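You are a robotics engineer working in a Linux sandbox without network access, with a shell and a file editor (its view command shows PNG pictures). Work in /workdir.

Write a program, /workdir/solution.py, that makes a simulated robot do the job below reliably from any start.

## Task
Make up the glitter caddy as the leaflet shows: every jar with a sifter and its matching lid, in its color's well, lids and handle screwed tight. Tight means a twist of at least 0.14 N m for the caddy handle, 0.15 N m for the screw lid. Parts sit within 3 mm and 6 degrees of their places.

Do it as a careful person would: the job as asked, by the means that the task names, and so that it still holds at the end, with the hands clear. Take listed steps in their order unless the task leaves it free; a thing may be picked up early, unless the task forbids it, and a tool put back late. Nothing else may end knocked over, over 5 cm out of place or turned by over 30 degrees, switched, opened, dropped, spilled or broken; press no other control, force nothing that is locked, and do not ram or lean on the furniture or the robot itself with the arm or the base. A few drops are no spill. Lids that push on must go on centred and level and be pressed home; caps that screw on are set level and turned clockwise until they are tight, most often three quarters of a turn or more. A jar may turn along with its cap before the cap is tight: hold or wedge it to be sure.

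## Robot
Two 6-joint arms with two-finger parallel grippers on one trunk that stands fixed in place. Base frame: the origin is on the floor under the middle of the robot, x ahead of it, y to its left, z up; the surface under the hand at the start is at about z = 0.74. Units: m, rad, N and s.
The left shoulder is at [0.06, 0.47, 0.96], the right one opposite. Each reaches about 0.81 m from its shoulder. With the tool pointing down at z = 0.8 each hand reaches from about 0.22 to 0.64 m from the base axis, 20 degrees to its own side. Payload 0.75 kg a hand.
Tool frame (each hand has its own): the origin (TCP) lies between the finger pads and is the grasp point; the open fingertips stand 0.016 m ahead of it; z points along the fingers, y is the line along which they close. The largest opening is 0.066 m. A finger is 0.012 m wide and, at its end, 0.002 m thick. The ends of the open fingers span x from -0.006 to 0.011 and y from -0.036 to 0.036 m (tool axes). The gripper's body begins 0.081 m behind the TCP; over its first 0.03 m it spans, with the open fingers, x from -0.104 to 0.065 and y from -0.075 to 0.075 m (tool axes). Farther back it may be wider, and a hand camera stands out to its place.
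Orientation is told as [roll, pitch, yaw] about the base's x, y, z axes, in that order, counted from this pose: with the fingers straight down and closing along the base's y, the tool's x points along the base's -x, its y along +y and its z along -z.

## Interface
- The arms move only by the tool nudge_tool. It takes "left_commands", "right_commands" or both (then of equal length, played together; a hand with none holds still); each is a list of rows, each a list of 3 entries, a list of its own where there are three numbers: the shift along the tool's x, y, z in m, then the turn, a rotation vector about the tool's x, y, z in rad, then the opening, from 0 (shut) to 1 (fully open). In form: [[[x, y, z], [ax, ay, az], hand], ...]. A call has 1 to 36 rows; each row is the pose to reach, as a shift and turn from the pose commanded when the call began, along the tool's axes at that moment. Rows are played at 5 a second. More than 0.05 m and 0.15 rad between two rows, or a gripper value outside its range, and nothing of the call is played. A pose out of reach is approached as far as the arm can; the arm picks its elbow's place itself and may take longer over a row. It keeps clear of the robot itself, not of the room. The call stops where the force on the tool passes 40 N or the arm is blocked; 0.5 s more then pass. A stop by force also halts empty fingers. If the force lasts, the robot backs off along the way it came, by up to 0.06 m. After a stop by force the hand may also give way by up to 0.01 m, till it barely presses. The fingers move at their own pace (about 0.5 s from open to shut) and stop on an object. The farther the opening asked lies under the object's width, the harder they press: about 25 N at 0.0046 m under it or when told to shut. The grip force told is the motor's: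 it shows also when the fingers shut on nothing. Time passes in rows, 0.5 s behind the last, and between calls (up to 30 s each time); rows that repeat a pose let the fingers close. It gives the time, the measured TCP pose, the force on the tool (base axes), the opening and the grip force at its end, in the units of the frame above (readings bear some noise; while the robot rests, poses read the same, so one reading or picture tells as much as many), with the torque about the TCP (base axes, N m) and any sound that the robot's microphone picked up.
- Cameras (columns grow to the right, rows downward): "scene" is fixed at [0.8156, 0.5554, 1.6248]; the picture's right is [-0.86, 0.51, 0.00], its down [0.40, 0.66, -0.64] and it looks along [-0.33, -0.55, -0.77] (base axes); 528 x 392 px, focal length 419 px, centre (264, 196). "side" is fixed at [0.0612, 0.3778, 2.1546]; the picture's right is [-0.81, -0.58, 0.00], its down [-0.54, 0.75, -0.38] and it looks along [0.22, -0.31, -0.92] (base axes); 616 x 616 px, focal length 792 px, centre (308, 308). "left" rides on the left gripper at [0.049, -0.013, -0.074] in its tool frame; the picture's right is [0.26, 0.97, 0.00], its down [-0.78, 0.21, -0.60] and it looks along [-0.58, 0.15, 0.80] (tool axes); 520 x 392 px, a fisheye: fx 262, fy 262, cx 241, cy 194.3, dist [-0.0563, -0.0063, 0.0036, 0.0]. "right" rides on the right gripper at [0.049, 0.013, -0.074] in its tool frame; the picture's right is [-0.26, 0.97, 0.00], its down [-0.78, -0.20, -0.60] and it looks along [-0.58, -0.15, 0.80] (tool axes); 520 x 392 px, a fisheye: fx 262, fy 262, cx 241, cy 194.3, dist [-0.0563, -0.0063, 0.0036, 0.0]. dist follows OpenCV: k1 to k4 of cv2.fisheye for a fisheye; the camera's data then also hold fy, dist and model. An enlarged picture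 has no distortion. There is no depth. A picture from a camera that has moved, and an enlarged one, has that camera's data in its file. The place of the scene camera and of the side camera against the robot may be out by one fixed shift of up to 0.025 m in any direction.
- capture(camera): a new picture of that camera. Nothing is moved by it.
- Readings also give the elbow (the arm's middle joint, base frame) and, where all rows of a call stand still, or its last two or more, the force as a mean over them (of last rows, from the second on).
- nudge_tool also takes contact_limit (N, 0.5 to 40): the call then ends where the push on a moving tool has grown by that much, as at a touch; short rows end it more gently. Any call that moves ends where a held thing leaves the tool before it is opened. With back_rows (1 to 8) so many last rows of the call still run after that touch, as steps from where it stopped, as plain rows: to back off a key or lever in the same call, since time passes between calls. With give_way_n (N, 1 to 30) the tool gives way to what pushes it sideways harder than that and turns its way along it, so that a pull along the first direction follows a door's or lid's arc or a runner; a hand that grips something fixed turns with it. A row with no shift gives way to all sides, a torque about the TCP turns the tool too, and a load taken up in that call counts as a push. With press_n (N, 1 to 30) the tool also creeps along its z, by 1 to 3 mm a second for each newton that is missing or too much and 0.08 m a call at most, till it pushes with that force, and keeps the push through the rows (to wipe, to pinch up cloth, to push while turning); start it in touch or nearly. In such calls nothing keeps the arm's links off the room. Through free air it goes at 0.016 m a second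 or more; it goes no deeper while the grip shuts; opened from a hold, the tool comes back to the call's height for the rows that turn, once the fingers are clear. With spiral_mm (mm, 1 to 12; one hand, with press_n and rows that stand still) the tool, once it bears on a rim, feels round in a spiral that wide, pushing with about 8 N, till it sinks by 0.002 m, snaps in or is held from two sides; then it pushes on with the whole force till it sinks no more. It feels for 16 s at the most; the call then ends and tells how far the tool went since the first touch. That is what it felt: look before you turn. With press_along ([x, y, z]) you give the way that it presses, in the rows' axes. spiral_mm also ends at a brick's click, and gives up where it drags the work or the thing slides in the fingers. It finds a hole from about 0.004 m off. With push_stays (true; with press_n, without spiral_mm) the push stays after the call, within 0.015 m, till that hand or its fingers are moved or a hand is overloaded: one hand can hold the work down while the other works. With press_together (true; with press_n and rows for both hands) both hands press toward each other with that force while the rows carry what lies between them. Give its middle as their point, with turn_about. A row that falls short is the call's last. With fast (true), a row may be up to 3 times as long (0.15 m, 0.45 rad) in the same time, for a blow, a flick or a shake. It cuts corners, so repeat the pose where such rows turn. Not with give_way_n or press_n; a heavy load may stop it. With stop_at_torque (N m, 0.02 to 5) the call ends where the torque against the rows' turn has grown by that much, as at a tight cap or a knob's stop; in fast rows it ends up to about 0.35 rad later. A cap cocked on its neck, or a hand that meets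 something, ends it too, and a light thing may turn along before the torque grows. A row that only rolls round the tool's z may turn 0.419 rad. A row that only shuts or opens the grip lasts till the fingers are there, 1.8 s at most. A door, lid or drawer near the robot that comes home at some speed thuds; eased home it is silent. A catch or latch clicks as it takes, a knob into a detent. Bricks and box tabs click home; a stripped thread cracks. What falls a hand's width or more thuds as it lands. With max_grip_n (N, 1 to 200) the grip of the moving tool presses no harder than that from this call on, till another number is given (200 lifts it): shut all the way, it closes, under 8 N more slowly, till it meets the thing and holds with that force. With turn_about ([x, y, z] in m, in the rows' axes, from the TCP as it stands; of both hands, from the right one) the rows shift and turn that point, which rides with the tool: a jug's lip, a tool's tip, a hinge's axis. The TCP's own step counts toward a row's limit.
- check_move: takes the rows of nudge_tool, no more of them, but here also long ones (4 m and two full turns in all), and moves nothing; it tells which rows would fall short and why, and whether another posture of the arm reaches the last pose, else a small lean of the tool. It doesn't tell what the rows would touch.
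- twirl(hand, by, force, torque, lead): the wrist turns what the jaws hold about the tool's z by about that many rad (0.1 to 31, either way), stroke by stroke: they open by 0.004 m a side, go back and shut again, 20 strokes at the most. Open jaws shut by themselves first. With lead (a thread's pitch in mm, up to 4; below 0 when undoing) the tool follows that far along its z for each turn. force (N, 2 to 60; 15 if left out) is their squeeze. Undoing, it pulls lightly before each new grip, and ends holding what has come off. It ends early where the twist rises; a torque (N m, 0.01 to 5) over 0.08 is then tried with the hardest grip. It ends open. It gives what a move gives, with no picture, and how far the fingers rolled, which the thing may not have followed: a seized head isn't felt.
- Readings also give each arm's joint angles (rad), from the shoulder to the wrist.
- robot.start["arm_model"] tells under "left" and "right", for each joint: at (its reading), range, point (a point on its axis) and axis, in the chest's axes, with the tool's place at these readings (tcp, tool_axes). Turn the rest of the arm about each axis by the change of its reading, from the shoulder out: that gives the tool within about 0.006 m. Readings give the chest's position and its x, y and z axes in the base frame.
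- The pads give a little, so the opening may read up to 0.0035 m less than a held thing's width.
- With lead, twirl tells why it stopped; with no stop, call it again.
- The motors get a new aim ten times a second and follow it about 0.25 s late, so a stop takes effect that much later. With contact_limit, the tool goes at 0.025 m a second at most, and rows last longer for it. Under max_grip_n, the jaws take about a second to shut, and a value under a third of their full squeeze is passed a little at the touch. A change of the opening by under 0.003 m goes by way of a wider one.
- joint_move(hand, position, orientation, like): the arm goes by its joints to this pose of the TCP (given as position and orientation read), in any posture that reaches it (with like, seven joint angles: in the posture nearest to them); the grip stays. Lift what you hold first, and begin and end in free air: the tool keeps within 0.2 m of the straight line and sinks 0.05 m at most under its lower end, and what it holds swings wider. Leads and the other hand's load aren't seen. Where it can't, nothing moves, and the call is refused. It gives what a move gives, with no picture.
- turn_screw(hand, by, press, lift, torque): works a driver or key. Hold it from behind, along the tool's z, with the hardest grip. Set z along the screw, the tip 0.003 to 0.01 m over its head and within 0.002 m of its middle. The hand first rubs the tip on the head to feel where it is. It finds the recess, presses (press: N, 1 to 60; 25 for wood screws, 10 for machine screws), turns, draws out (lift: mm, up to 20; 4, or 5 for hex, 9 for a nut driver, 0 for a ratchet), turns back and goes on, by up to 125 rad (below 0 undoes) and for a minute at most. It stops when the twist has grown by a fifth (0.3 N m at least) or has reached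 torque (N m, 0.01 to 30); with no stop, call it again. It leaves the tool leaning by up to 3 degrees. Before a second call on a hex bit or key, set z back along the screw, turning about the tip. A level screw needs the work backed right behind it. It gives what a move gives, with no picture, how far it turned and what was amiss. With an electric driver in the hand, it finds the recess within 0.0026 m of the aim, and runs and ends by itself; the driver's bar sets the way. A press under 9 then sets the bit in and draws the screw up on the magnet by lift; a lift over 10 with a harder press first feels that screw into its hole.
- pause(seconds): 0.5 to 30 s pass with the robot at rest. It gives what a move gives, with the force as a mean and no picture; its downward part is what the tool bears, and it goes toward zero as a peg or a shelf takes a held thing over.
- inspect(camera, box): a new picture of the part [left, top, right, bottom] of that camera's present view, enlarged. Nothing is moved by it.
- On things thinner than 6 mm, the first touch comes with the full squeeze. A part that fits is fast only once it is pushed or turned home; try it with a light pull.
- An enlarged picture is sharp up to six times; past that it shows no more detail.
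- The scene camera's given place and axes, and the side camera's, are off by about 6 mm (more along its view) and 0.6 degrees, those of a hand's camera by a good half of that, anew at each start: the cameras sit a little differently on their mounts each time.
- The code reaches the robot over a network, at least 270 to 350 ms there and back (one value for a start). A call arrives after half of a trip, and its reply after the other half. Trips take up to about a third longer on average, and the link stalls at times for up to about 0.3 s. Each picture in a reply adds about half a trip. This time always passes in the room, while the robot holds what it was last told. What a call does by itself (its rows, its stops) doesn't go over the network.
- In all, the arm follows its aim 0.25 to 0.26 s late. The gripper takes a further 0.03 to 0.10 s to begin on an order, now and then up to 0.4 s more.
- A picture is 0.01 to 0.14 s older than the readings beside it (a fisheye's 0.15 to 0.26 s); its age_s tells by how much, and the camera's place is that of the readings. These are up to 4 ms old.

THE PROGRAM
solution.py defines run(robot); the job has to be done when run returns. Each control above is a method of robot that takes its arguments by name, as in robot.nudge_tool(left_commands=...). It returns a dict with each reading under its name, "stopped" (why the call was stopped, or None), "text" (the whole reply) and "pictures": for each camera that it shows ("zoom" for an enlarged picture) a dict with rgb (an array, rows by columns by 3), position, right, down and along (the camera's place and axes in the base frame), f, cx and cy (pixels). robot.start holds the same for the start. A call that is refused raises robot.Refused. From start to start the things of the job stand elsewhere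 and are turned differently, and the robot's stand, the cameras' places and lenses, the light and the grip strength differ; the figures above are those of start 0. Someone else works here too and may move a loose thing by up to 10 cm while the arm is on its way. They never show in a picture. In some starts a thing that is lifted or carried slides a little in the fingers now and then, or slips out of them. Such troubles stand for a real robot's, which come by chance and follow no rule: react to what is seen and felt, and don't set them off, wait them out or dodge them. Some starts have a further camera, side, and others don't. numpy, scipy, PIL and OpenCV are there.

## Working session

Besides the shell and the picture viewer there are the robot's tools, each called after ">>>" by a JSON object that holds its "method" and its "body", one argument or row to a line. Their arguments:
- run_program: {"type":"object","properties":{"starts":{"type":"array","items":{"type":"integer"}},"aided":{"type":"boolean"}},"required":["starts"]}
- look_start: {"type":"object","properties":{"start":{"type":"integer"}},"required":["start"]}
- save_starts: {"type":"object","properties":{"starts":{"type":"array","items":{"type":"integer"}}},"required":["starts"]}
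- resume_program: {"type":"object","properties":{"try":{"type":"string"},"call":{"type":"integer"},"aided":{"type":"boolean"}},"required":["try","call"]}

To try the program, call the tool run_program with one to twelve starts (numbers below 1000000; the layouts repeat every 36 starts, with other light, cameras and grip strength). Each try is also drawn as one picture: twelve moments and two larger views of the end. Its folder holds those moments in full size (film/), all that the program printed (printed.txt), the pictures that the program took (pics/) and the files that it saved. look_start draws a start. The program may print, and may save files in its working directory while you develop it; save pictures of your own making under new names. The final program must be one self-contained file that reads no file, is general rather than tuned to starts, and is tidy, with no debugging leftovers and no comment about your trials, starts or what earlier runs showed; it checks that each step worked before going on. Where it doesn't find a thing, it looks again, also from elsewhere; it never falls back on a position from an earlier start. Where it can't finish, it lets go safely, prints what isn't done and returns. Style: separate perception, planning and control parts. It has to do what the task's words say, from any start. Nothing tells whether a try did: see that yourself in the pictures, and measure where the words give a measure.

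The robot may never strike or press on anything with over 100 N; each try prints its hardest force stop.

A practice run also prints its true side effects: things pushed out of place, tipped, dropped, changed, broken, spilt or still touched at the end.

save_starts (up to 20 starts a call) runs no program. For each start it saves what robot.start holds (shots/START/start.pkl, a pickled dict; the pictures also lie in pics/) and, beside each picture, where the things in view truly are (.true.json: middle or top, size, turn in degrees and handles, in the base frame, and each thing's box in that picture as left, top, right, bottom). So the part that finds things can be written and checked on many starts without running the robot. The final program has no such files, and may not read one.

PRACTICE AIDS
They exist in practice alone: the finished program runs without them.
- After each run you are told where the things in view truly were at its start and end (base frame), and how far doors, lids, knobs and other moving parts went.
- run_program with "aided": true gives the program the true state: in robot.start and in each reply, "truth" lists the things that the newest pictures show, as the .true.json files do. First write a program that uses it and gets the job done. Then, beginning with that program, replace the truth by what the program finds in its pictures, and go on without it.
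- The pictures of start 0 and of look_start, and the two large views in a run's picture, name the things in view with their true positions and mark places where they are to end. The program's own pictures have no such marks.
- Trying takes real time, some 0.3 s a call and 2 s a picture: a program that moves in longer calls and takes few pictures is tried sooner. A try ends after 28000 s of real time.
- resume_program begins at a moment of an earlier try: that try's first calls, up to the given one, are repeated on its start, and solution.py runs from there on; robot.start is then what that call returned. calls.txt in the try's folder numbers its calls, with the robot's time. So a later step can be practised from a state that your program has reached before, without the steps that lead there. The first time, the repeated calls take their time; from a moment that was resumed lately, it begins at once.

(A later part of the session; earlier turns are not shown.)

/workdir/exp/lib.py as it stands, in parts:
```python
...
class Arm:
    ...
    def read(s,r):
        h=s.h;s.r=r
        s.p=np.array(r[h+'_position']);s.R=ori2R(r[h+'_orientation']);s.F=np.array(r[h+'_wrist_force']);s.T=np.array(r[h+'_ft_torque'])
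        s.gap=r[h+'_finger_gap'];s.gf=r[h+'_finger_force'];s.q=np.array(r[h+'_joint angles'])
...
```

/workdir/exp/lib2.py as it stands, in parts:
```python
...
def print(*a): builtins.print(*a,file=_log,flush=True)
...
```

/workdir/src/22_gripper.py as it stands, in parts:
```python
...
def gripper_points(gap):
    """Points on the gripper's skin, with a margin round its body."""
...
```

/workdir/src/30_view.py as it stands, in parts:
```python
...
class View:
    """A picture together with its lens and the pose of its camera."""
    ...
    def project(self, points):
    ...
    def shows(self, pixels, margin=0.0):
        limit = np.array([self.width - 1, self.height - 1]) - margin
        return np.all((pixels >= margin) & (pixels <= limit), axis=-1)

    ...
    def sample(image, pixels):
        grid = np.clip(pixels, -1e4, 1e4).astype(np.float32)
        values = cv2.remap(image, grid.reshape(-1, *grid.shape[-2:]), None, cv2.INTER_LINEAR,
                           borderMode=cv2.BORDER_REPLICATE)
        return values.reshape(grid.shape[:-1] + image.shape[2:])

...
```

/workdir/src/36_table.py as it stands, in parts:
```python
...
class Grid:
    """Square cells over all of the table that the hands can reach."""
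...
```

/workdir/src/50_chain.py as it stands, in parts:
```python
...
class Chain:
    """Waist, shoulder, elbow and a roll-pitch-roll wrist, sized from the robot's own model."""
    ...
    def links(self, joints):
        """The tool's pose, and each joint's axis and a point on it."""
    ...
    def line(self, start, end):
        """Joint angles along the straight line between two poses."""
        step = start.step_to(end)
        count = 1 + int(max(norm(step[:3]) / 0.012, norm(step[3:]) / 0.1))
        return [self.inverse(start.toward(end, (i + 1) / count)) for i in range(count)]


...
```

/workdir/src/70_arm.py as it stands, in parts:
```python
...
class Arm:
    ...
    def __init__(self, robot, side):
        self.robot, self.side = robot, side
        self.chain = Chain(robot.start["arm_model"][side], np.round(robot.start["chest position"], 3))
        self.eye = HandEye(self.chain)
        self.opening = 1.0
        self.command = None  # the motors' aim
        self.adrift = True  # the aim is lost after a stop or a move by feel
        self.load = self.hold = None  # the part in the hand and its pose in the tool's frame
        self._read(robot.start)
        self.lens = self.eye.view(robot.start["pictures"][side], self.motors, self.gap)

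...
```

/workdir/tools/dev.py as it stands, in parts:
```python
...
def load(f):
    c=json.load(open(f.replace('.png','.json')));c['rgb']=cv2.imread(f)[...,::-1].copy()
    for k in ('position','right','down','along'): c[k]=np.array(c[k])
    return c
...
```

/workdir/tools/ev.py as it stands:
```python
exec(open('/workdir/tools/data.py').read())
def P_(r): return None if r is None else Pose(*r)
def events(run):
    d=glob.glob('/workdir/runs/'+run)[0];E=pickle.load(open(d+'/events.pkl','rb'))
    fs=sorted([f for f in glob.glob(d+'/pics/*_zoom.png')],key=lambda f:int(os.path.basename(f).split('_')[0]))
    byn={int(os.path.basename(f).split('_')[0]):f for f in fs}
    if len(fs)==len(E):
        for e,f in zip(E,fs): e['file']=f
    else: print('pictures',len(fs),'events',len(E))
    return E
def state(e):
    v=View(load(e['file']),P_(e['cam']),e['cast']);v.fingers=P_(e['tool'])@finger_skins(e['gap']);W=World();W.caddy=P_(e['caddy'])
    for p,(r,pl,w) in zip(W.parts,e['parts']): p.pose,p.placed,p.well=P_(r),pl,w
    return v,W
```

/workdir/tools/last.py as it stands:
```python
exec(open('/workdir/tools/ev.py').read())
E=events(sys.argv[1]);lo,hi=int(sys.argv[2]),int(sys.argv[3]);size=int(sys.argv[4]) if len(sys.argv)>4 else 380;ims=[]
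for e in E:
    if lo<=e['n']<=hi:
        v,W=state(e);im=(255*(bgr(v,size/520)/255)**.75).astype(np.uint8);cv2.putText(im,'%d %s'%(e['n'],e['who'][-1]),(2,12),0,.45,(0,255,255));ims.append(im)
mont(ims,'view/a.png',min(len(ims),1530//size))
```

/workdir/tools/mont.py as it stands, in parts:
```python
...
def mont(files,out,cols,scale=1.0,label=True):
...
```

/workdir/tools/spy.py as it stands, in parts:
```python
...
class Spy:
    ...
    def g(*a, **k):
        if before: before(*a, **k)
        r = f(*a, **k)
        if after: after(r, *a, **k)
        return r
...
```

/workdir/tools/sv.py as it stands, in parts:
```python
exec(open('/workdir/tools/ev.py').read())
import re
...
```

>>> {"method": "run_program", "body": {
  "starts": [90,81,95,72,112],
  "aided": true
}}

```text
start 90: the program ran to its end; ended at 1216 s after 625 calls; force stops 0; side effects: none; picture: runs/027_start90/film.png
truly, at the start (base frame, m): caddy base middle [0.506, -0.061, 0.765], turned -87.0 degrees; sifter middle [0.324, 0.15, 0.756], turned 66.0 degrees; sealed glitter jar middle [0.306, 0.316, 0.776], turned -90.0 degrees; sifter middle [0.396, 0.096, 0.756], turned 106.0 degrees; sealed glitter jar middle [0.559, 0.259, 0.776], turned 92.0 degrees; sifter middle [0.32, -0.231, 0.756], turned -1.0 degrees; sealed glitter jar middle [0.448, 0.378, 0.776], turned -116.0 degrees; sifter middle [0.297, -0.177, 0.756], turned 19.0 degrees; sealed glitter jar middle [0.401, 0.286, 0.776], turned -164.0 degrees; sifter middle [0.548, -0.463, 0.756], turned -97.0 degrees; sealed glitter jar middle [0.303, -0.054, 0.776], turned -5.0 degrees; caddy handle middle [0.601, -0.38, 0.804], turned -26.0 degrees; screw lid middle [0.451, -0.387, 0.759], turned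 -96.0 degrees; screw lid middle [0.723, -0.308, 0.751], turned 67.0 degrees; screw lid middle [0.352, -0.437, 0.759], turned -16.0 degrees; screw lid middle [0.583, -0.219, 0.759], turned -42.0 degrees
truly, at the end (base frame, m): caddy base middle [0.391, -0.069, 0.765], turned -91.0 degrees; sifter middle [0.335, -0.03, 0.812], turned -33.0 degrees; sealed glitter jar middle [0.447, -0.068, 0.782], turned 39.0 degrees; sifter middle [0.405, -0.009, 0.812], turned 13.0 degrees; sealed glitter jar middle [0.406, -0.009, 0.782], turned -14.0 degrees; sifter middle [0.446, -0.068, 0.812], turned -82.0 degrees; sealed glitter jar middle [0.336, -0.029, 0.782], turned 115.0 degrees; sifter middle [0.334, -0.102, 0.812], turned -69.0 degrees; sealed glitter jar middle [0.334, -0.102, 0.782], turned 65.0 degrees; sifter middle [0.404, -0.126, 0.812], turned -175.0 degrees; sealed glitter jar middle [0.403, -0.126, 0.782], turned -142.0 degrees; caddy handle middle [0.385, -0.068, 0.826], turned 126.0 degrees; screw lid middle [0.447, -0.068, 0.811], turned -92.0 degrees; screw lid middle [0.406, -0.009, 0.811], turned 124.0 degrees; screw lid middle [0.336, -0.029, 0.811], turned 15.0 degrees; screw lid middle [0.334, -0.102, 0.811], turned 0.0 degrees
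done 16/16, calls 625, pictures 116, cpu 35 s, setbacks 1

start 81: the program ran to its end; ended at 1335 s after 681 calls; force stops 0; side effects: none; picture: runs/027_start81/film.png
truly, at the start (base frame, m): caddy base middle [0.486, 0.0, 0.765], turned -90.0 degrees; sifter middle [0.421, 0.361, 0.756], turned 28.0 degrees; sealed glitter jar middle [0.526, 0.35, 0.776], turned 116.0 degrees; sifter middle [0.268, -0.219, 0.749], turned 44.0 degrees; sealed glitter jar middle [0.431, 0.446, 0.773], turned 27.0 degrees; sifter middle [0.269, 0.196, 0.749], turned -80.0 degrees; sealed glitter jar middle [0.469, 0.256, 0.776], turned 111.0 degrees; sifter middle [0.546, -0.289, 0.756], turned 6.0 degrees; sealed glitter jar middle [0.333, 0.272, 0.776], turned 101.0 degrees; sifter middle [0.385, -0.227, 0.756], turned -14.0 degrees; sealed glitter jar middle [0.354, 0.402, 0.776], turned -107.0 degrees; caddy handle middle [0.607, -0.387, 0.804], turned -73.0 degrees; screw lid middle [0.431, -0.29, 0.759], turned -169.0 degrees; screw lid middle [0.538, -0.411, 0.759], turned 59.0 degrees; screw lid middle [0.324, -0.028, 0.759], turned -116.0 degrees; screw lid middle [0.625, -0.265, 0.757], turned -161.0 degrees
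truly, at the end (base frame, m): caddy base middle [0.386, -0.081, 0.765], turned -90.0 degrees; sifter middle [0.401, -0.023, 0.812], turned -42.0 degrees; sealed glitter jar middle [0.443, -0.082, 0.782], turned -129.0 degrees; sifter middle [0.331, -0.117, 0.812], turned -160.0 degrees; sealed glitter jar middle [0.4, -0.023, 0.782], turned -99.0 degrees; sifter middle [0.332, -0.045, 0.812], turned -57.0 degrees; sealed glitter jar middle [0.331, -0.044, 0.782], turned 37.0 degrees; sifter middle [0.399, -0.141, 0.812], turned -51.0 degrees; sealed glitter jar middle [0.331, -0.117, 0.782], turned -99.0 degrees; sifter middle [0.442, -0.083, 0.812], turned -82.0 degrees; sealed glitter jar middle [0.4, -0.14, 0.782], turned 2.0 degrees; caddy handle middle [0.38, -0.081, 0.826], turned 9.0 degrees; screw lid middle [0.443, -0.082, 0.811], turned -178.0 degrees; screw lid middle [0.4, -0.023, 0.811], turned 12.0 degrees; screw lid middle [0.331, -0.044, 0.811], turned 157.0 degrees; screw lid middle [0.331, -0.117, 0.811], turned 155.0 degrees
done 16/16, calls 681, pictures 129, cpu 38 s, setbacks 3

start 95: the program ran to its end; ended at 1246 s after 680 calls; force stops 2, the hardest at 40 N; side effects: caddy handle is still touched; picture: runs/027_start95/film.png
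truly, at the start (base frame, m): caddy base middle [0.536, -0.05, 0.765], turned -90.0 degrees; sifter middle [0.476, 0.292, 0.756], turned 50.0 degrees; sealed glitter jar middle [0.371, 0.231, 0.776], turned -98.0 degrees; sifter middle [0.595, -0.236, 0.756], turned 104.0 degrees; sealed glitter jar middle [0.523, 0.096, 0.776], turned 108.0 degrees; sifter middle [0.404, -0.022, 0.756], turned 92.0 degrees; sealed glitter jar middle [0.467, 0.201, 0.776], turned -38.0 degrees; sifter middle [0.503, -0.245, 0.756], turned -7.0 degrees; sealed glitter jar middle [0.601, 0.317, 0.776], turned 85.0 degrees; sifter middle [0.539, -0.536, 0.748], turned 113.0 degrees; sealed glitter jar middle [0.314, 0.083, 0.772], turned -111.0 degrees; caddy handle middle [0.403, -0.541, 0.754], turned -174.0 degrees; screw lid middle [0.51, -0.427, 0.759], turned 159.0 degrees; screw lid middle [0.653, -0.338, 0.759], turned -50.0 degrees; screw lid middle [0.417, -0.195, 0.759], turned -6.0 degrees; screw lid middle [0.319, -0.212, 0.756], turned -97.0 degrees
truly, at the end (base frame, m): caddy base middle [0.434, -0.12, 0.765], turned -94.0 degrees; sifter middle [0.381, -0.078, 0.812], turned -54.0 degrees; sealed glitter jar middle [0.49, -0.123, 0.782], turned 149.0 degrees; sifter middle [0.377, -0.15, 0.812], turned 30.0 degrees; sealed glitter jar middle [0.452, -0.061, 0.782], turned 52.0 degrees; sifter middle [0.489, -0.123, 0.812], turned -1.0 degrees; sealed glitter jar middle [0.381, -0.078, 0.782], turned -144.0 degrees; sifter middle [0.453, -0.061, 0.812], turned -32.0 degrees; sealed glitter jar middle [0.376, -0.151, 0.782], turned -122.0 degrees; sifter middle [0.443, -0.179, 0.812], turned 91.0 degrees; sealed glitter jar middle [0.444, -0.179, 0.782], turned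 136.0 degrees; caddy handle middle [0.398, -0.47, 0.99], turned 106.0 degrees; screw lid middle [0.49, -0.123, 0.811], turned 164.0 degrees; screw lid middle [0.452, -0.061, 0.811], turned 55.0 degrees; screw lid middle [0.381, -0.078, 0.811], turned 123.0 degrees; screw lid middle [0.376, -0.151, 0.811], turned -177.0 degrees
Stopped: too many tries with the handle. Not done: handle
done 15/16, calls 680, pictures 132, cpu 41 s, setbacks 17

start 72: the program ran to its end; ended at 1017 s after 588 calls; force stops 5, the hardest at 40 N; side effects: none; picture: runs/027_start72/film.png
truly, at the start (base frame, m): caddy base middle [0.536, -0.05, 0.765], turned -90.0 degrees; sifter middle [0.542, 0.376, 0.756], turned -60.0 degrees; sealed glitter jar middle [0.38, 0.257, 0.776], turned -104.0 degrees; sifter middle [0.409, 0.131, 0.756], turned 63.0 degrees; sealed glitter jar middle [0.479, 0.093, 0.776], turned 16.0 degrees; sifter middle [0.3, -0.011, 0.748], turned -166.0 degrees; sealed glitter jar middle [0.457, 0.228, 0.776], turned -31.0 degrees; sifter middle [0.442, -0.18, 0.756], turned 96.0 degrees; sealed glitter jar middle [0.369, 0.395, 0.773], turned -144.0 degrees; sifter middle [0.569, -0.425, 0.756], turned 164.0 degrees; sealed glitter jar middle [0.6, 0.135, 0.776], turned -2.0 degrees; caddy handle middle [0.697, -0.455, 0.794], turned 138.0 degrees; screw lid middle [0.33, -0.282, 0.758], turned -80.0 degrees; screw lid middle [0.476, -0.344, 0.759], turned -43.0 degrees; screw lid middle [0.411, -0.437, 0.759], turned -151.0 degrees; screw lid middle [0.337, -0.199, 0.759], turned 49.0 degrees
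truly, at the end (base frame, m): caddy base middle [0.424, -0.121, 0.765], turned -92.0 degrees; sifter middle [0.44, -0.064, 0.762], turned 176.0 degrees; sealed glitter jar middle [0.48, -0.123, 0.782], turned -138.0 degrees; sifter middle [0.409, 0.131, 0.756], turned 63.0 degrees; sealed glitter jar middle [0.514, -0.045, 0.77], turned 104.0 degrees; sifter middle [0.368, -0.156, 0.812], turned -179.0 degrees; sealed glitter jar middle [0.369, -0.081, 0.782], turned -61.0 degrees; sifter middle [0.481, -0.124, 0.812], turned 95.0 degrees; sealed glitter jar middle [0.368, -0.155, 0.782], turned 53.0 degrees; sifter middle [0.436, -0.181, 0.812], turned -163.0 degrees; sealed glitter jar middle [0.436, -0.18, 0.782], turned -48.0 degrees; caddy handle middle [0.697, -0.456, 0.794], turned 138.0 degrees; screw lid middle [0.331, -0.282, 0.758], turned -80.0 degrees; screw lid middle [0.537, -0.354, 0.759], turned -41.0 degrees; screw lid middle [0.411, -0.437, 0.759], turned -151.0 degrees; screw lid middle [0.394, -0.343, 0.759], turned 170.0 degrees
Stopped: too many tries with the sifter for the gold well. Not done: lid for the pink well, lid for the gold well, lid for the green well, lid for the blue well, lid for the purple well, sifter for the gold well, sifter for the green well, handle
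done 8/16, calls 588, pictures 146, cpu 63 s, setbacks 9

start 112: the program ran to its end; ended at 1259 s after 616 calls; force stops 1, the hardest at 48 N; side effects: none; picture: runs/027_start112/film.png
truly, at the start (base frame, m): caddy base middle [0.503, -0.119, 0.765], turned 101.0 degrees; sifter middle [0.279, -0.008, 0.753], turned -171.0 degrees; sealed glitter jar middle [0.358, 0.069, 0.776], turned -70.0 degrees; sifter middle [0.275, 0.106, 0.752], turned -93.0 degrees; sealed glitter jar middle [0.542, 0.305, 0.776], turned 28.0 degrees; sifter middle [0.468, 0.205, 0.756], turned 98.0 degrees; sealed glitter jar middle [0.423, 0.383, 0.762], turned -3.0 degrees; sifter middle [0.59, -0.299, 0.756], turned -97.0 degrees; sealed glitter jar middle [0.49, 0.066, 0.776], turned 32.0 degrees; sifter middle [0.316, -0.299, 0.756], turned 103.0 degrees; sealed glitter jar middle [0.262, -0.122, 0.772], turned 58.0 degrees; caddy handle middle [0.609, -0.586, 0.754], turned 177.0 degrees; screw lid middle [0.633, -0.365, 0.755], turned -110.0 degrees; screw lid middle [0.478, -0.493, 0.759], turned -117.0 degrees; screw lid middle [0.305, -0.389, 0.759], turned -180.0 degrees; screw lid middle [0.495, -0.318, 0.759], turned 6.0 degrees
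truly, at the end (base frame, m): caddy base middle [0.383, -0.099, 0.765], turned 98.0 degrees; sifter middle [0.279, -0.008, 0.753], turned -171.0 degrees; sealed glitter jar middle [0.327, -0.117, 0.786], turned -40.0 degrees; sifter middle [0.275, 0.106, 0.752], turned -93.0 degrees; sealed glitter jar middle [0.38, -0.159, 0.782], turned -122.0 degrees; sifter middle [0.468, 0.205, 0.756], turned 98.0 degrees; sealed glitter jar middle [0.443, -0.126, 0.782], turned -10.0 degrees; sifter middle [0.59, -0.299, 0.756], turned -97.0 degrees; sealed glitter jar middle [0.432, -0.054, 0.782], turned 16.0 degrees; sifter middle [0.316, -0.299, 0.756], turned 103.0 degrees; sealed glitter jar middle [0.39, -0.27, 0.776], turned 13.0 degrees; caddy handle middle [0.609, -0.586, 0.754], turned 177.0 degrees; screw lid middle [0.633, -0.365, 0.755], turned -110.0 degrees; screw lid middle [0.478, -0.493, 0.759], turned -117.0 degrees; screw lid middle [0.305, -0.389, 0.759], turned -180.0 degrees; screw lid middle [0.495, -0.318, 0.759], turned 6.0 degrees
Stopped: too many tries with the jar for the pink well. Not done: lid for the pink well, lid for the gold well, lid for the green well, lid for the blue well, lid for the purple well, jar for the pink well, jar for the purple well, sifter for the pink well, sifter for the green well, sifter for the gold well, sifter for the blue well, sifter for the purple well, handle
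done 3/16, calls 616, pictures 226, cpu 250 s, setbacks 11
```

```bash
cd /workdir; grep -n "SETBACK" runs/027_start90/log.txt runs/027_start81/log.txt | cut -c1-200; echo; awk '/PICK.*handle/{f=1} f' runs/027_start95/log.txt | grep -v "^  # loose" | cut -c1-260 | head -48; grep SETBACK runs/027_start95/log.txt | cut -c1-200 | head -8
```

```text
runs/027_start90/log.txt:745:SETBACK #525 the handle slipped out of the fingers sup 0.82 vis 0.87
runs/027_start81/log.txt:622:SETBACK #437 the lid for the green well sits askew in the fingers sup 0.88 vis 0.57
runs/027_start81/log.txt:626:SETBACK #439 there is no place to put the lid for the green well down sup 0.90 vis 0.54
runs/027_start81/log.txt:630:SETBACK #441 there is no place to put the lid for the green well down sup 0.89 vis 0.55

PICK t1144 brown handle [ 401.8 -538.7  755.7] ax[  0.8 -10.    0.6] right cost 2.7 slant -46 [ 402. -447.  804.] ax[0. 0.]
  #620 nudge r 16  t1149 [ 439.7 -566.4  842.6] q6 -2.29 F [-4  7  3] Tz 0.00 gap 66.0/0 stopped in row 16 (right hand): the arm was blocked; the commanded pose is now the measured one ['the right forearm leant on something, up to 34 N', 'stops so far: 1']
SETBACK #621 stopped in row 16 (right hand): the arm was blocked; the commanded pose is now the measured one sup 0.87 vis 0.92
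  #622 joint r 0  t1152 [ 439.6 -566.   842.9] q6 -2.29 F [1 0 0] Tz -0.02 gap 66.0/0  ['stops so far: 1']
  #623 nudge r 15  t1156 [ 449.4 -559.2  952.5] q6 -0.10 F [ 8 -3 -1] Tz -0.05 gap 66.0/0  ['stops so far: 1']
  #624 nudge r 3  t1158 [ 449.3 -558.5  959.5] q6 0.03 F [ 8 -2  0] Tz 0.02 gap 66.0/0  ['stops so far: 1']
  #625 zoom ['look_round', 'look']
  #626 nudge r 8  t1160 [ 353.2 -578.4  941.5] q6 -0.80 F [ 6 -3  1] Tz 0.08 gap 66.0/0  ['stops so far: 1']
  #627 zoom ['look_round', 'look']
ROUND brown handle [ 401.8 -538.7  755.7] ax[  0.8 -10.    0.6] TRUE d[ 1.1  0.1 -1.7] tilt 85 yaw -174.0
PICK t1160 brown handle [ 401.8 -538.7  755.7] ax[  0.8 -10.    0.6] right cost 2.8 slant 46 [ 402. -447.  804.] ax[0. 0.]
  #628 nudge r 17  t1165 [ 394.5 -587.6  873.2] q6 -0.12 F [ 6 -4 -2] Tz 0.05 gap 66.0/0 stopped in row 11 (right hand): the force on the tool passed its limit at 40 N (the readings are from after the stop); the command ['stops so far: 2, the hardest at 40 N']
SETBACK #629 stopped in row 11 (right hand): the force on the tool passed its limit at 40 N (the readings are from after the stop); the commanded pose is now the measured one sup 0.87 vis 0.92
  #630 joint r 0  t1168 [ 394.3 -588.   872.8] q6 -0.11 F [ 2 -2  1] Tz 0.04 gap 66.0/0  ['stops so far: 2, the hardest at 40 N']
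  #631 nudge r 6  t1170 [ 402.9 -580.4  958. ] q6 0.04 F [ 0  0 -4] Tz -0.03 gap 66.0/0  ['stops so far: 2, the hardest at 40 N']
  #632 zoom ['look_round', 'look']
  #633 nudge r 8  t1173 [ 307.2 -591.5  941.8] q6 -0.83 F [ 6 -4  1] Tz 0.05 gap 66.0/0  ['stops so far: 2, the hardest at 40 N']
  #634 zoom ['look_round', 'look']
ROUND brown handle [ 401.8 -538.7  755.7] ax[  0.8 -10.    0.6] TRUE d[ 1.1  0.1 -1.7] tilt 85 yaw -174.0
PICK t1173 brown handle [ 401.8 -538.7  755.7] ax[  0.8 -10.    0.6] right cost 2.9 slant -55 [ 402. -447.  804.] ax[0. 0.]
  #635 nudge r 14  t1176 [ 376.6 -608.8  869.8] q6 -1.97 F [ 7 -5 -3] Tz 0.03 gap 66.0/0 stopped in row 10 (right hand): the arm was blocked; the commanded pose is now the measured one ['the right forearm leant on something, up to 21 N', 'stops so far: 3, the 
SETBACK #636 stopped in row 10 (right hand): the arm was blocked; the commanded pose is now the measured one sup 0.87 vis 0.92
  #637 joint r 0  t1180 [ 376.1 -609.3  869.7] q6 -1.97 F [1 0 1] Tz 0.00 gap 66.0/0  ['stops so far: 3, the hardest at 40 N']
  #638 nudge r 15  t1183 [ 385.3 -602.8  958.5] q6 0.04 F [ 0  0 -4] Tz -0.02 gap 66.0/0  ['stops so far: 3, the hardest at 40 N']
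  #639 zoom ['look_round', 'look']
  #640 nudge r 8  t1186 [ 290.  -606.8  942.5] q6 -0.84 F [ 5 -4  1] Tz 0.03 gap 66.0/0  ['stops so far: 3, the hardest at 40 N']
  #641 zoom ['look_round', 'look']
ROUND brown handle [ 401.8 -538.7  755.7] ax[  0.8 -10.    0.6] TRUE d[ 1.1  0.1 -1.7] tilt 85 yaw -174.0
PICK t1186 brown handle [ 401.8 -538.7  755.7] ax[  0.8 -10.    0.6] right cost 2.9 slant 55 [ 402. -447.  804.] ax[0. 0.]
  #642 nudge r 16  t1190 [ 351.2 -610.1  909.8] q6 -0.19 F [ 5 -5 -1] Tz 0.07 gap 66.0/0 stopped in row 8 (right hand): the force on the tool passed its limit at 40 N (the readings are from after the stop); the commande ['stops so far: 4, the hardest at 40 N']
SETBACK #643 stopped in row 8 (right hand): the force on the tool passed its limit at 40 N (the readings are from after the stop); the commanded pose is now the measured one sup 0.87 vis 0.92
  #644 joint r 0  t1193 [ 350.8 -610.4  909.6] q6 -0.19 F [-1  2  0] Tz -0.01 gap 66.0/0  ['stops so far: 4, the hardest at 40 N']
  #645 nudge r 5  t1194 [ 359.8 -604.5  959.8] q6 0.04 F [-6  2 -2] Tz -0.05 gap 66.0/0  ['stops so far: 4, the hardest at 40 N']
  #646 zoom ['look_round', 'look']
  #647 nudge r 8  t1198 [ 264.2 -604.4  942.6] q6 -0.87 F [ 4 -4  2] Tz 0.09 gap 66.0/0  ['stops so far: 4, the hardest at 40 N']
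  #648 zoom ['look_round', 'look']
ROUND brown handle [ 401.8 -538.7  755.7] ax[  0.8 -10.    0.6] TRUE d[ 1.1  0.1 -1.7] tilt 85 yaw -174.0
PICK t1198 brown handle [ 401.8 -538.7  755.7] ax[  0.8 -10.    0.6] right cost 3.0 slant -65 [ 402. -447.  804.] ax[0. 0.]
  #649 nudge r 14  t1202 [ 418.6 -606.4  823.6] q6 -2.16 F [-7  3  1] Tz 0.00 gap 66.0/0  ['stops so far: 4, the hardest at 40 N']
  #650 zoom ['pick', 'spot']
 spot sup 0.76 vis 0.83 [ 403.2 -540.2  755. ] ax[ 0.7 -9.9  0.8] TRUE d[-0.3  1.7 -1. ] tilt 85 yaw -174.0
  #651 nudge r 4  t1205 [ 416.6 -599.1  800.4] q6 -2.15 F [ 1 -1  2] Tz 0.02 gap 50.9/0  ['stops so far: 4, the hardest at 40 N']
  #652 nudge r 4  t1206 [ 411.2 -589.1  775.4] q6 -2.16 F [ 1 -1  3] Tz 0.08 gap 50.9/0  ['stops so far: 4, the hardest at 40 N']
  #653 nudge r 2  t1208 [ 409.6 -586.8  772.6] q6 -2.16 F [ 1 -1  2] Tz 0.10 gap 50.9/0  ['stops so far: 4, the hardest at 40 N']
 lined [ 1.2 -1.5  4.9]
  #654 nudge r 3  t1209 [ 409.  -585.3  766.6] q6 -2.16 F [ 3 -1  2] Tz 0.00 gap 50.9/0  ['stops so far: 4, the hardest at 40 N']
  #655 nudge r 2  t1211 [ 408.7 -585.   766.4] q6 -2.16 F [0 0 4] Tz -0.04 gap 31.9/29  ['stops so far: 4, the hardest at 40 N']
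  #656 nudge r 6  t1213 [ 405.6 -584.1  822.8] q6 -2.11 F [-1  0 -5] Tz -0.09 gap 31.9/29  ['stops so far: 4, the hardest at 40 N']
SETBACK #249 the fingers missed the sifter sup 0.89 vis 1.00
SETBACK #621 stopped in row 16 (right hand): the arm was blocked; the commanded pose is now the measured one sup 0.87 vis 0.92
SETBACK #629 stopped in row 11 (right hand): the force on the tool passed its limit at 40 N (the readings are from after the stop); the commanded pose is now the measured one sup 0.87 vis 0.92
SETBACK #636 stopped in row 10 (right hand): the arm was blocked; the commanded pose is now the measured one sup 0.87 vis 0.92
SETBACK #643 stopped in row 8 (right hand): the force on the tool passed its limit at 40 N (the readings are from after the stop); the commanded pose is now the measured one sup 0.87 vis 0.92
SETBACK #658 a pose was out of reach sup 0.79 vis 0.77
SETBACK #660 a pose was out of reach sup 0.79 vis 0.77
SETBACK #662 a pose was out of reach sup 0.79 vis 0.77
```

```bash
cd /workdir && ls runs/027_start95/film runs/027_start95/pics | head -30; awk '/#656/{f=1} f' runs/027_start95/log.txt | cut -c1-330 | head -8; python - <<'EOF'
import cv2,glob,numpy as np
a=cv2.imread('runs/027_start95/pics/000_scene.png');fs=sorted(glob.glob('runs/027_start95/film/*.png'));b=cv2.imread(fs[-1]);print(a.shape,b.shape,fs[-1])
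h=480
cv2.imwrite('view/a.png',np.hstack([cv2.resize(x,None,fx=h/x.shape[0],fy=h/x.shape[0]) for x in (a,b)]))
EOF
```

```text
runs/027_start95/film:
00_0s.png
01_37s.png
02_80s.png
03_146s.png
04_206s.png
05_293s.png
06_410s.png
07_566s.png
08_737s.png
09_907s.png
10_1070s.png
11_1246s.png

runs/027_start95/pics:
000_left.json
000_left.png
000_right.json
000_right.png
000_scene.json
000_scene.png
000_side.json
000_side.png
006_zoom.json
006_zoom.png
009_zoom.json
009_zoom.png
011_zoom.json
011_zoom.png
014_zoom.json
  #656 nudge r 6  t1213 [ 405.6 -584.1  822.8] q6 -2.11 F [-1  0 -5] Tz -0.09 gap 31.9/29  ['stops so far: 4, the hardest at 40 N']
  #657 zoom ['pick', 'check_hold']
 hold sup 0.79 vis 0.77 grip pt [-0.3  0.2  8.8] ax [-65.1  -0.5] [ 400.6 -539.2  811.6] ax[ 0.7 -9.9  0.8] TRUE d[-0.7  1.6 -0.6] tilt 85 yaw -175.0
  #658 nudge r 19  t1217 [ 468.3 -367.6  908.6] q6 -0.94 F [-12  -5   1] Tz 0.08 gap 31.9/29  ['right hand out of reach, approached as far as the arm can: row 14 (row 14: joint 5 at its end (1 is at the shoulder); short by 0.028 m and 0.14 rad)', 'stops so far: 4, the hardest at 40 N']
SETBACK #658 a pose was out of reach sup 0.79 vis 0.77
  #659 joint r 0  t1218 [ 468.3 -367.5  908.5] q6 -0.94 F [3 2 0] Tz -0.03 gap 31.9/29  ['stops so far: 4, the hardest at 40 N']
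  #660 nudge r 4  t1220 [ 468.2 -367.6  912.3] q6 -0.94 F [15  7 -3] Tz -0.01 gap 31.9/29  ['right hand out of reach, approached as far as the arm can: row 2 (row 2: joint 5 at its end (1 is at the shoulder); short by 0.011 m and 0.0 rad)', 'stops so far: 4, the hardest at 40 N']
SETBACK #660 a pose was out of reach sup 0.79 vis 0.77
(392, 528, 3) (400, 640, 3) runs/027_start95/film/11_1246s.png
```

View /workdir/view/a.png

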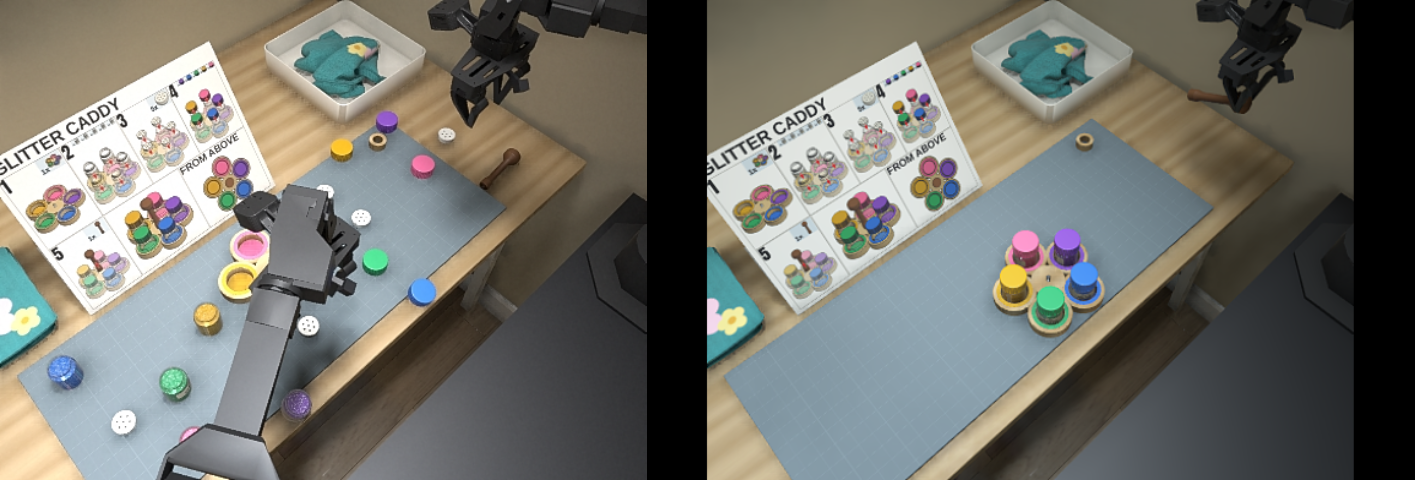

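```bash
cd /workdir && cat > /tmp/t.py <<'EOF'
exec(open('/workdir/tools/ev.py').read())
S=pickle.load(open('/workdir/shots/23/start.pkl','rb'));ch=Chain(S['arm_model']['right'],np.round(S['chest position'],3))
print(S['arm_model']['right']['range'],ch.hand,ch.upper,ch.fore)
for m in pickle.load(open('runs/027_start95/moves.pkl','rb')):
    if m[0] in(620,628,635,642,649,658,660):
        T,ax,pv=ch.links(m[6]);g=T@gripper_points(.066);print(m[0],m[6],'wrist',pv[3],'min y',g[g[:,1].argmin()],T.z)
for r in glob.glob('runs/02[357]_*'):
    f=sorted(glob.glob(r+'/map*.pkl'))
    if f:
        P=Grid.POINTS[pickle.load(open(f[0],'rb'))['margin']>0];print(r[5:],np.round(P.min(0)[:2],3).tolist(),np.round(P.max(0)[:2],3).tolist(),end=' | ')
ims=[]
for s in (23,4,9,13,27,33):
    c=load('/workdir/shots/%d/pics/000_scene.png'%s);v=View(c)
    xs,ys=np.meshgrid(np.arange(1.0,.1,-.0036),np.arange(.9,-.9,-.0036),indexing='ij')
    px=v.project(np.dstack([xs,ys,0*xs+.74]));im=(v.sample(v.rgb,px)*v.shows(px)[...,None])[...,::-1].astype(np.uint8).copy()
    for y in(-.8,-.7,-.6,.6,.7): cv2.line(im,(int((.9-y)/.0036),0),(int((.9-y)/.0036),250),(0,0,255),1)
    cv2.putText(im,str(s),(2,12),0,.5,(255,255,255));ims.append(im)
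mont(ims,'view/a.png',3)
EOF
python /tmp/t.py
```

```text
[[-3.05433, 3.05433], [-1.81514, 1.22173], [0.0, 0.0], [0.03491, 3.10669], [-3.05433, 3.05433], [-1.8326, 2.19911], [-3.05433, 3.05433]] 0.19972275784196453 0.30583464486548934 0.3000492126301951
620 [-0.47  0.67  1.47  0.43  1.59 -2.29] wrist [ 0.49 -0.69  1.  ] min y [ 0.46 -0.72  0.98] [-0.26  0.6  -0.75]
628 [-0.56  0.3   1.89  0.43  1.21 -0.12] wrist [ 0.39 -0.68  1.06] min y [ 0.46 -0.74  0.97] [ 0.03  0.44 -0.9 ]
635 [-0.62  0.26  1.96  0.41  1.14 -1.97] wrist [ 0.36 -0.69  1.06] min y [ 0.38 -0.73  1.04] [ 0.07  0.39 -0.92]
642 [-0.61  0.08  2.02  0.29  1.16 -0.19] wrist [ 0.34 -0.67  1.1 ] min y [ 0.42 -0.74  1.04] [ 0.06  0.27 -0.96]
649 [-0.49  0.56  1.65  0.26  1.31 -2.16] wrist [ 0.46 -0.68  1.01] min y [ 0.42 -0.72  1.  ] [-0.19  0.38 -0.9 ]
658 [ 0.38  0.91  0.91 -0.38  2.19 -0.94] wrist [ 0.58 -0.26  1.03] min y [ 0.49 -0.4   0.89] [-0.58 -0.56 -0.6 ]
660 [ 0.38  0.9   0.91 -0.37  2.19 -0.94] wrist [ 0.58 -0.26  1.03] min y [ 0.49 -0.4   0.89] [-0.58 -0.55 -0.6 ]
025_start12 [0.288, -0.426] [0.612, 0.429] | 027_start81 [0.288, -0.429] [0.615, 0.429] | 023_start9 [0.288, -0.426] [0.615, 0.429] | 027_start72 [0.336, -0.471] [0.669, 0.384] | 023_start7 [0.336, -0.477] [0.669, 0.381] | 027_start112 [0.288, -0.525] [0.618, 0.333] | 025_start5 [0.333, -0.477] [0.657, 0.375] | 023_start2 [0.288, -0.426] [0.618, 0.432] | 027_start90 [0.279, -0.486] [0.615, 0.375] | 023_start18 [0.276, -0.486] [0.615, 0.375] | 023_start23 [0.333, -0.474] [0.663, 0.381] | 023_start10 [0.282, -0.483] [0.615, 0.375] | 027_start95 [0.333, -0.474] [0.66, 0.381] | 
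```

View /workdir/view/a.png

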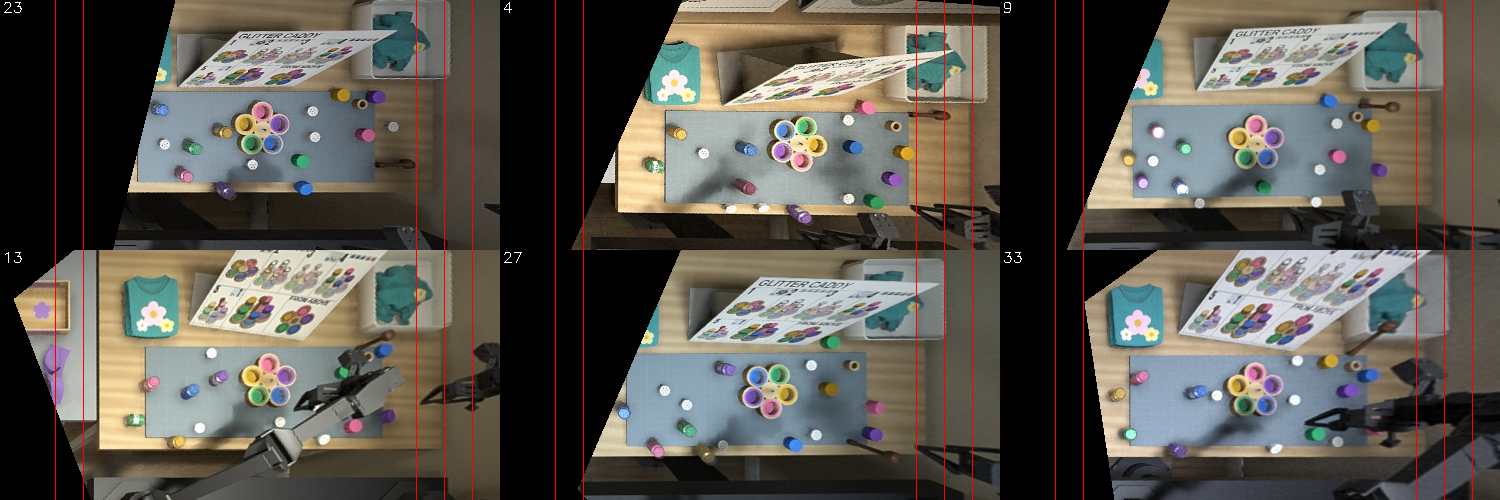

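```bash
cd /workdir && grep "SETBACK\|PICK\|DRAG" runs/027_start72/log.txt | cut -c1-170; grep -B14 "SETBACK #249" runs/027_start95/log.txt | cut -c1-150
```

```text
PICK t92 blue lid for the blue well [ 343.  -193.4  760.5] ax[0. 0.] right cost 1.7 slant 0 [ 399. -336.  759.] ax[0. 0.]
PICK t138 white sifter for the pink well [ 446.7 -173.8  757.5] ax[0. 0.] right cost 1.7 slant 0 [ 555.  -294.   755.7] ax[0. 0.]
DRAG [ 420. -120.  771.]
PICK t189 purple jar for the purple well [601.6 142.2 779.1] ax[0. 0.] left cost 2.5 slant 20 [366.  42. 776.] ax[0. 0.]
PICK t218 purple jar for the purple well [365.4  41.  776.6] ax[-0.1 -0.1] right cost 0.1 slant 10 seat
PICK t258 pink jar for the pink well [381. 264. 776.] ax[0. 0.] left cost 2.1 slant 0 [366.  42. 776.] ax[0. 0.]
PICK t286 pink jar for the pink well [364.4  41.6 776.6] ax[-0.5 -0.1] right cost 0.1 slant 10 seat
PICK t324 blue jar for the blue well [366.6 399.8 776.8] ax[ 0.3 16.3] left cost 0.9 slant 38 seat
PICK t390 gold jar for the gold well [481.3  99.7 777.2] ax[0. 0.] left cost 0.5 slant 20 seat
PICK t430 green jar for the green well [457.4 233.8 778.8] ax[0. 0.] left cost 0.3 slant 20 seat
PICK t464 white sifter for the purple well [ 575.6 -417.4  756.4] ax[0. 0.] right cost 0.0 slant 0 seat
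PICK t503 white sifter for the pink well [ 555.8 -287.8  756.7] ax[-0.2  0.2] right cost 0.0 slant 0 seat
PICK t536 white sifter for the blue well [302.1  -4.4 748.2] ax[0. 0.] right cost 0.0 slant 0 seat
PICK t570 white sifter for the gold well [540.8 383.  758.9] ax[0. 0.] left cost 0.7 slant 30 seat
SETBACK #349 the sifter for the gold well isn't where it was sup 0.44 vis 0.96
PICK t616 white sifter for the gold well [ 641.9 -427.9  755.3] ax[0. 0.] right cost 0.3 slant 10 seat
SETBACK #358 the sifter for the gold well isn't where it was sup 0.24 vis 0.20
PICK t668 white sifter for the gold well [439.7 -55.9 818.2] ax[8.1 9.9] right cost 0.3 slant 20 seat
PICK t684 white sifter for the gold well [440.2 -55.7 815.3] ax[ 12.6 -12.9] right cost 0.1 slant 0 seat
SETBACK #406 stopped in row 2 (right hand): the force on the tool passed its limit at 40 N (the readings are from after the stop); the commanded pose is now the measured 
PICK t743 white sifter for the gold well [ 470.3 -290.6  755.9] ax[-0.3  0.1] right cost 0.0 slant 0 seat
SETBACK #441 stopped in row 4 (right hand): the force on the tool passed its limit at 40 N (the readings are from after the stop); the commanded pose is now the measured 
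PICK t798 white sifter for the gold well [ 473.1 -292.1  755.8] ax[0. 0.] right cost 0.0 slant 0 seat
SETBACK #478 stopped in row 4 (right hand): the force on the tool passed its limit at 40 N (the readings are from after the stop); the commanded pose is now the measured 
PICK t855 white sifter for the gold well [ 471.  -290.9  756.1] ax[-0.2  0.3] right cost 0.0 slant 0 seat
SETBACK #515 stopped in row 2 (right hand): the force on the tool passed its limit at 40 N (the readings are from after the stop); the commanded pose is now the measured 
PICK t912 white sifter for the gold well [ 469.8 -291.   755.6] ax[-0.2  0.3] right cost 0.1 slant 0 seat
SETBACK #559 the sifter for the gold well isn't where it was sup 0.34 vis 0.97
PICK t964 white sifter for the gold well [440.3 -62.5 768.3] ax[16.4 14.5] left cost 11.1 slant 30 seat
PICK t976 white sifter for the gold well [440.6 -62.3 761.3] ax[0. 0.] right cost 10.8 slant 0 seat
SETBACK #579 the sifter for the gold well slipped out of the fingers sup 0.82 vis 1.00
SETBACK #587 too many tries with the sifter for the gold well sup 0.86 vis 1.00
  #241 nudge l 7  t425 [373.7 -75.3 847.2] q6 0.05 F [ 1 -2 -5] Tz -0.01 gap 55.2/0  
  #242 zoom ['set_in', '_accept']
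 caddy sup 0.89 vis 0.88 step [ 0.2 -0.4  0.1  0.1] TRUE d[ 0.9  0.5 -1.   0. ]
 measure jar sup 0.80 vis 1.00 [ 0.1  1.1 -0.9] ax[-0.1 -0.2] TRUE d[ 0.2  1.  -0.1] tilt 0 yaw -68.0
PICK t425 white sifter for the purple well [ 538.7 -533.1  749.4] ax[0. 0.] right cost 0.0 slant 0 seat
  #243 nudge l 19  t431 [ 361.4  468.9 1017. ] q6 0.05 F [6 0 0] Tz 0.01 gap 55.2/0  
  #244 nudge r 9  t433 [ 516.9 -528.4  826.9] q6 0.15 F [-8  1  2] Tz 0.06 gap 65.5/0  
  #245 zoom ['pick', 'spot']
 spot sup 0.89 vis 1.00 [ 538.6 -533.1  748.3] ax[ 0.2 -0.3] TRUE d[ 0.3  0.2 -0.3] tilt 0 yaw 113.0
  #246 nudge r 4  t436 [ 536.7 -533.   798.1] q6 0.14 F [-9  2  3] Tz 0.01 gap 53.5/0  
  #247 nudge r 4  t437 [ 539.  -533.3  772.2] q6 0.14 F [-1  1  2] Tz 0.08 gap 53.5/0  
 lined [ 0.3 -0.1  8.6]
  #248 nudge r 4  t439 [ 539.7 -533.2  763.5] q6 0.14 F [3 0 2] Tz 0.06 gap 53.5/0  
  #249 nudge r 2  t440 [ 538.3 -533.4  761.6] q6 0.13 F [3 0 1] Tz -0.03 gap 0.0/23  
SETBACK #249 the fingers missed the sifter sup 0.89 vis 1.00
```

```bash
cd /workdir && awk '/PICK t570/{f=1} f' runs/027_start72/log.txt | awk '/#33[7-9]/{f=1} f' | cut -c1-190 | head -24; awk '/#39[6-9] /{f=1} f' runs/027_start72/log.txt | cut -c1-190 | head -19; python tools/last.py 027_start72 338 400 255
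```

```text
  #337 nudge l 4  t587 [544.  377.1 769.7] q6 -2.53 F [ 3 -2  2] Tz 0.08 gap 53.7/0  
  #338 nudge l 2  t589 [543.3 378.2 768.2] q6 -2.53 F [ 4 -1  2] Tz 0.08 gap 34.5/32  
  #339 nudge l 6  t591 [541.2 379.1 825.3] q6 -2.50 F [ 2  0 -5] Tz -0.03 gap 34.5/33  
  #340 zoom ['pick', 'check_hold']
 hold sup 0.95 vis 0.68 grip pt [-2.9 -0.4  9.1] ax [27.8  0. ] [537.9 385.5 813.6] ax[ 1.3 -2.1] TRUE d[ 1.2 -0.2 -0.6] tilt 0 yaw -59.0
  #341 nudge l 16  t595 [517.9  81.3 830.3] q6 -1.00 F [  8 -10  -3] Tz 0.01 gap 34.5/33  
  #342 nudge l 9  t598 [447.5 -56.4 853.2] q6 -0.27 F [ 6 -9 -3] Tz 0.02 gap 34.5/33  
  #343 zoom ['insert', '_bring_over']
 hold sup 0.79 vis 0.67 grip pt [-2.4  1.4  9. ] ax [28.4 -0.1] [453.  -59.9 841. ] ax[ 0.2 -0.4] TRUE d[-2.8  2.3  1. ] tilt 2 yaw 135.0
 caddy sup 0.87 vis 0.75 step [-1.   0.5 -0.1  0. ] TRUE d[ 0.  -0.9 -1.4  0.2]
 centre jar sup 0.41 vis 1.00 off seat [-0.5  0.1  0. ] TRUE d[ 1.  -0.7 -1.4] tilt 0 yaw 0.0
  #344 nudge l 4  t600 [433.4 -53.7 845.6] q6 -0.29 F [ 10 -14  -3] Tz 0.05 gap 34.5/33  
  #345 nudge l 4  t602 [434.1 -53.1 842.4] q6 -0.32 F [ 3 -3  2] Tz 0.01 gap 34.5/33  
 lined [ 0.6  0.2 10.3]
  #346 nudge l 7  t604 [434.5 -54.  828.4] q6 -0.32 F [ 1 -1  7] Tz 0.06 gap 34.5/32  
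 inserted [ 1.  -0.7  3. ] TRUE d[-2.   2.   0.6] tilt 1 yaw 136.0
  #347 nudge l 2  t606 [432.9 -53.  822.3] q6 -0.31 F [-3  5  2] Tz 0.00 gap 46.5/0  
  #348 nudge l 6  t608 [432.  -51.4 874.5] q6 -0.28 F [ 0 -1 -5] Tz -0.06 gap 46.5/0  
  #349 zoom ['set_in', '_accept']
 caddy sup 0.88 vis 0.56 step [ 0.4 -0.4  0.1  0. ] TRUE d[-0.4 -0.5 -1.5  0.1]
SETBACK #349 the sifter for the gold well isn't where it was sup 0.44 vis 0.96
  #350 nudge l 5  t610 [370.8 -51.1 955.8] q6 -0.05 F [-1  2 -4] Tz 0.04 gap 66.0/0  
  #351 zoom ['find_caddy_again', 'look']
 caddy sup 0.84 vis 1.00 step [-0.   0.3 -0.1 -0. ] TRUE d[-0.4 -0.8 -1.4  0.2]
  #396 zoom ['insert', '_bring_over']
 hold sup 0.80 vis 0.67 grip pt [-0.7  1.2  8.6] ax [ 0.8 -0.2] [462.1 -46.3 840.7] ax[0.5 0.4] TRUE d[-2.1  0.2 -0.7] tilt 1 yaw 149.0
 caddy sup 0.77 vis 0.60 step [ 1.9 -0.3  0.1  0.2] TRUE d[-2.3 -0.1 -1.5 -0.1]
 centre jar sup 0.28 vis 1.00 off seat [-3.8  3.8  0. ] TRUE d[31.2  2.6 25.5] tilt 16 yaw 14.0
  #397 nudge r 4  t706 [439.  -55.3 849.5] q6 0.07 F [12 12 -3] Tz -0.02 gap 34.2/33  
  #398 nudge r 3  t708 [437.9 -53.8 846.7] q6 0.08 F [7 7 4] Tz -0.04 gap 34.2/33  
  #399 nudge r 4  t709 [438.5 -52.9 847.1] q6 0.08 F [-7 -8  7] Tz 0.00 gap 34.2/33  
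  #400 nudge r 3  t711 [438.4 -52.7 846.9] q6 0.07 F [-2 -1 15] Tz -0.03 gap 34.2/33  
  #401 nudge r 4  t712 [439.1 -52.  846.7] q6 0.07 F [-9 -8 22] Tz -0.10 gap 34.2/33  
  #402 nudge r 4  t714 [439.8 -51.3 846.4] q6 0.07 F [-4 -2 29] Tz -0.13 gap 34.2/33  
  #403 nudge r 4  t716 [438.7 -50.5 846. ] q6 0.07 F [-10  -9  32] Tz -0.07 gap 34.2/33  
  #404 nudge r 4  t717 [437.7 -50.  845. ] q6 0.08 F [-10  -6  38] Tz -0.12 gap 34.2/33  
 lined [-0.2  5.4 11. ]
  #405 nudge r 6  t718 [437.9 -49.3 844.4] q6 0.08 F [4 3 2] Tz 0.00 gap 34.5/33 stopped in row 2 (right hand): the force on the tool passed its limit at 40 N (the readings are from after th
SETBACK #406 stopped in row 2 (right hand): the force on the tool passed its limit at 40 N (the readings are from after the stop); the commanded pose is now the measured one sup 0.28 vis 1.0
  #407 joint r 0  t722 [437.5 -49.7 844.5] q6 0.08 F [-1 -3 -1] Tz -0.01 gap 34.5/33  ['stops so far: 1, the hardest at 40 N']
  #408 nudge r 4  t723 [437.  -51.2 861. ] q6 0.08 F [ 2  2 -5] Tz 0.00 gap 34.5/33  ['stops so far: 1, the hardest at 40 N']
  #409 zoom ['clear', 'check_hold']
 hold sup 0.87 vis 0.62 grip pt [0.2 0.2 6.2] ax [-2.9  0.5] [437.2 -50.9 849.6] ax[-3.6 -2.7] TRUE d[-1.1 -0.4  0.4] tilt 6 yaw 146.0
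```

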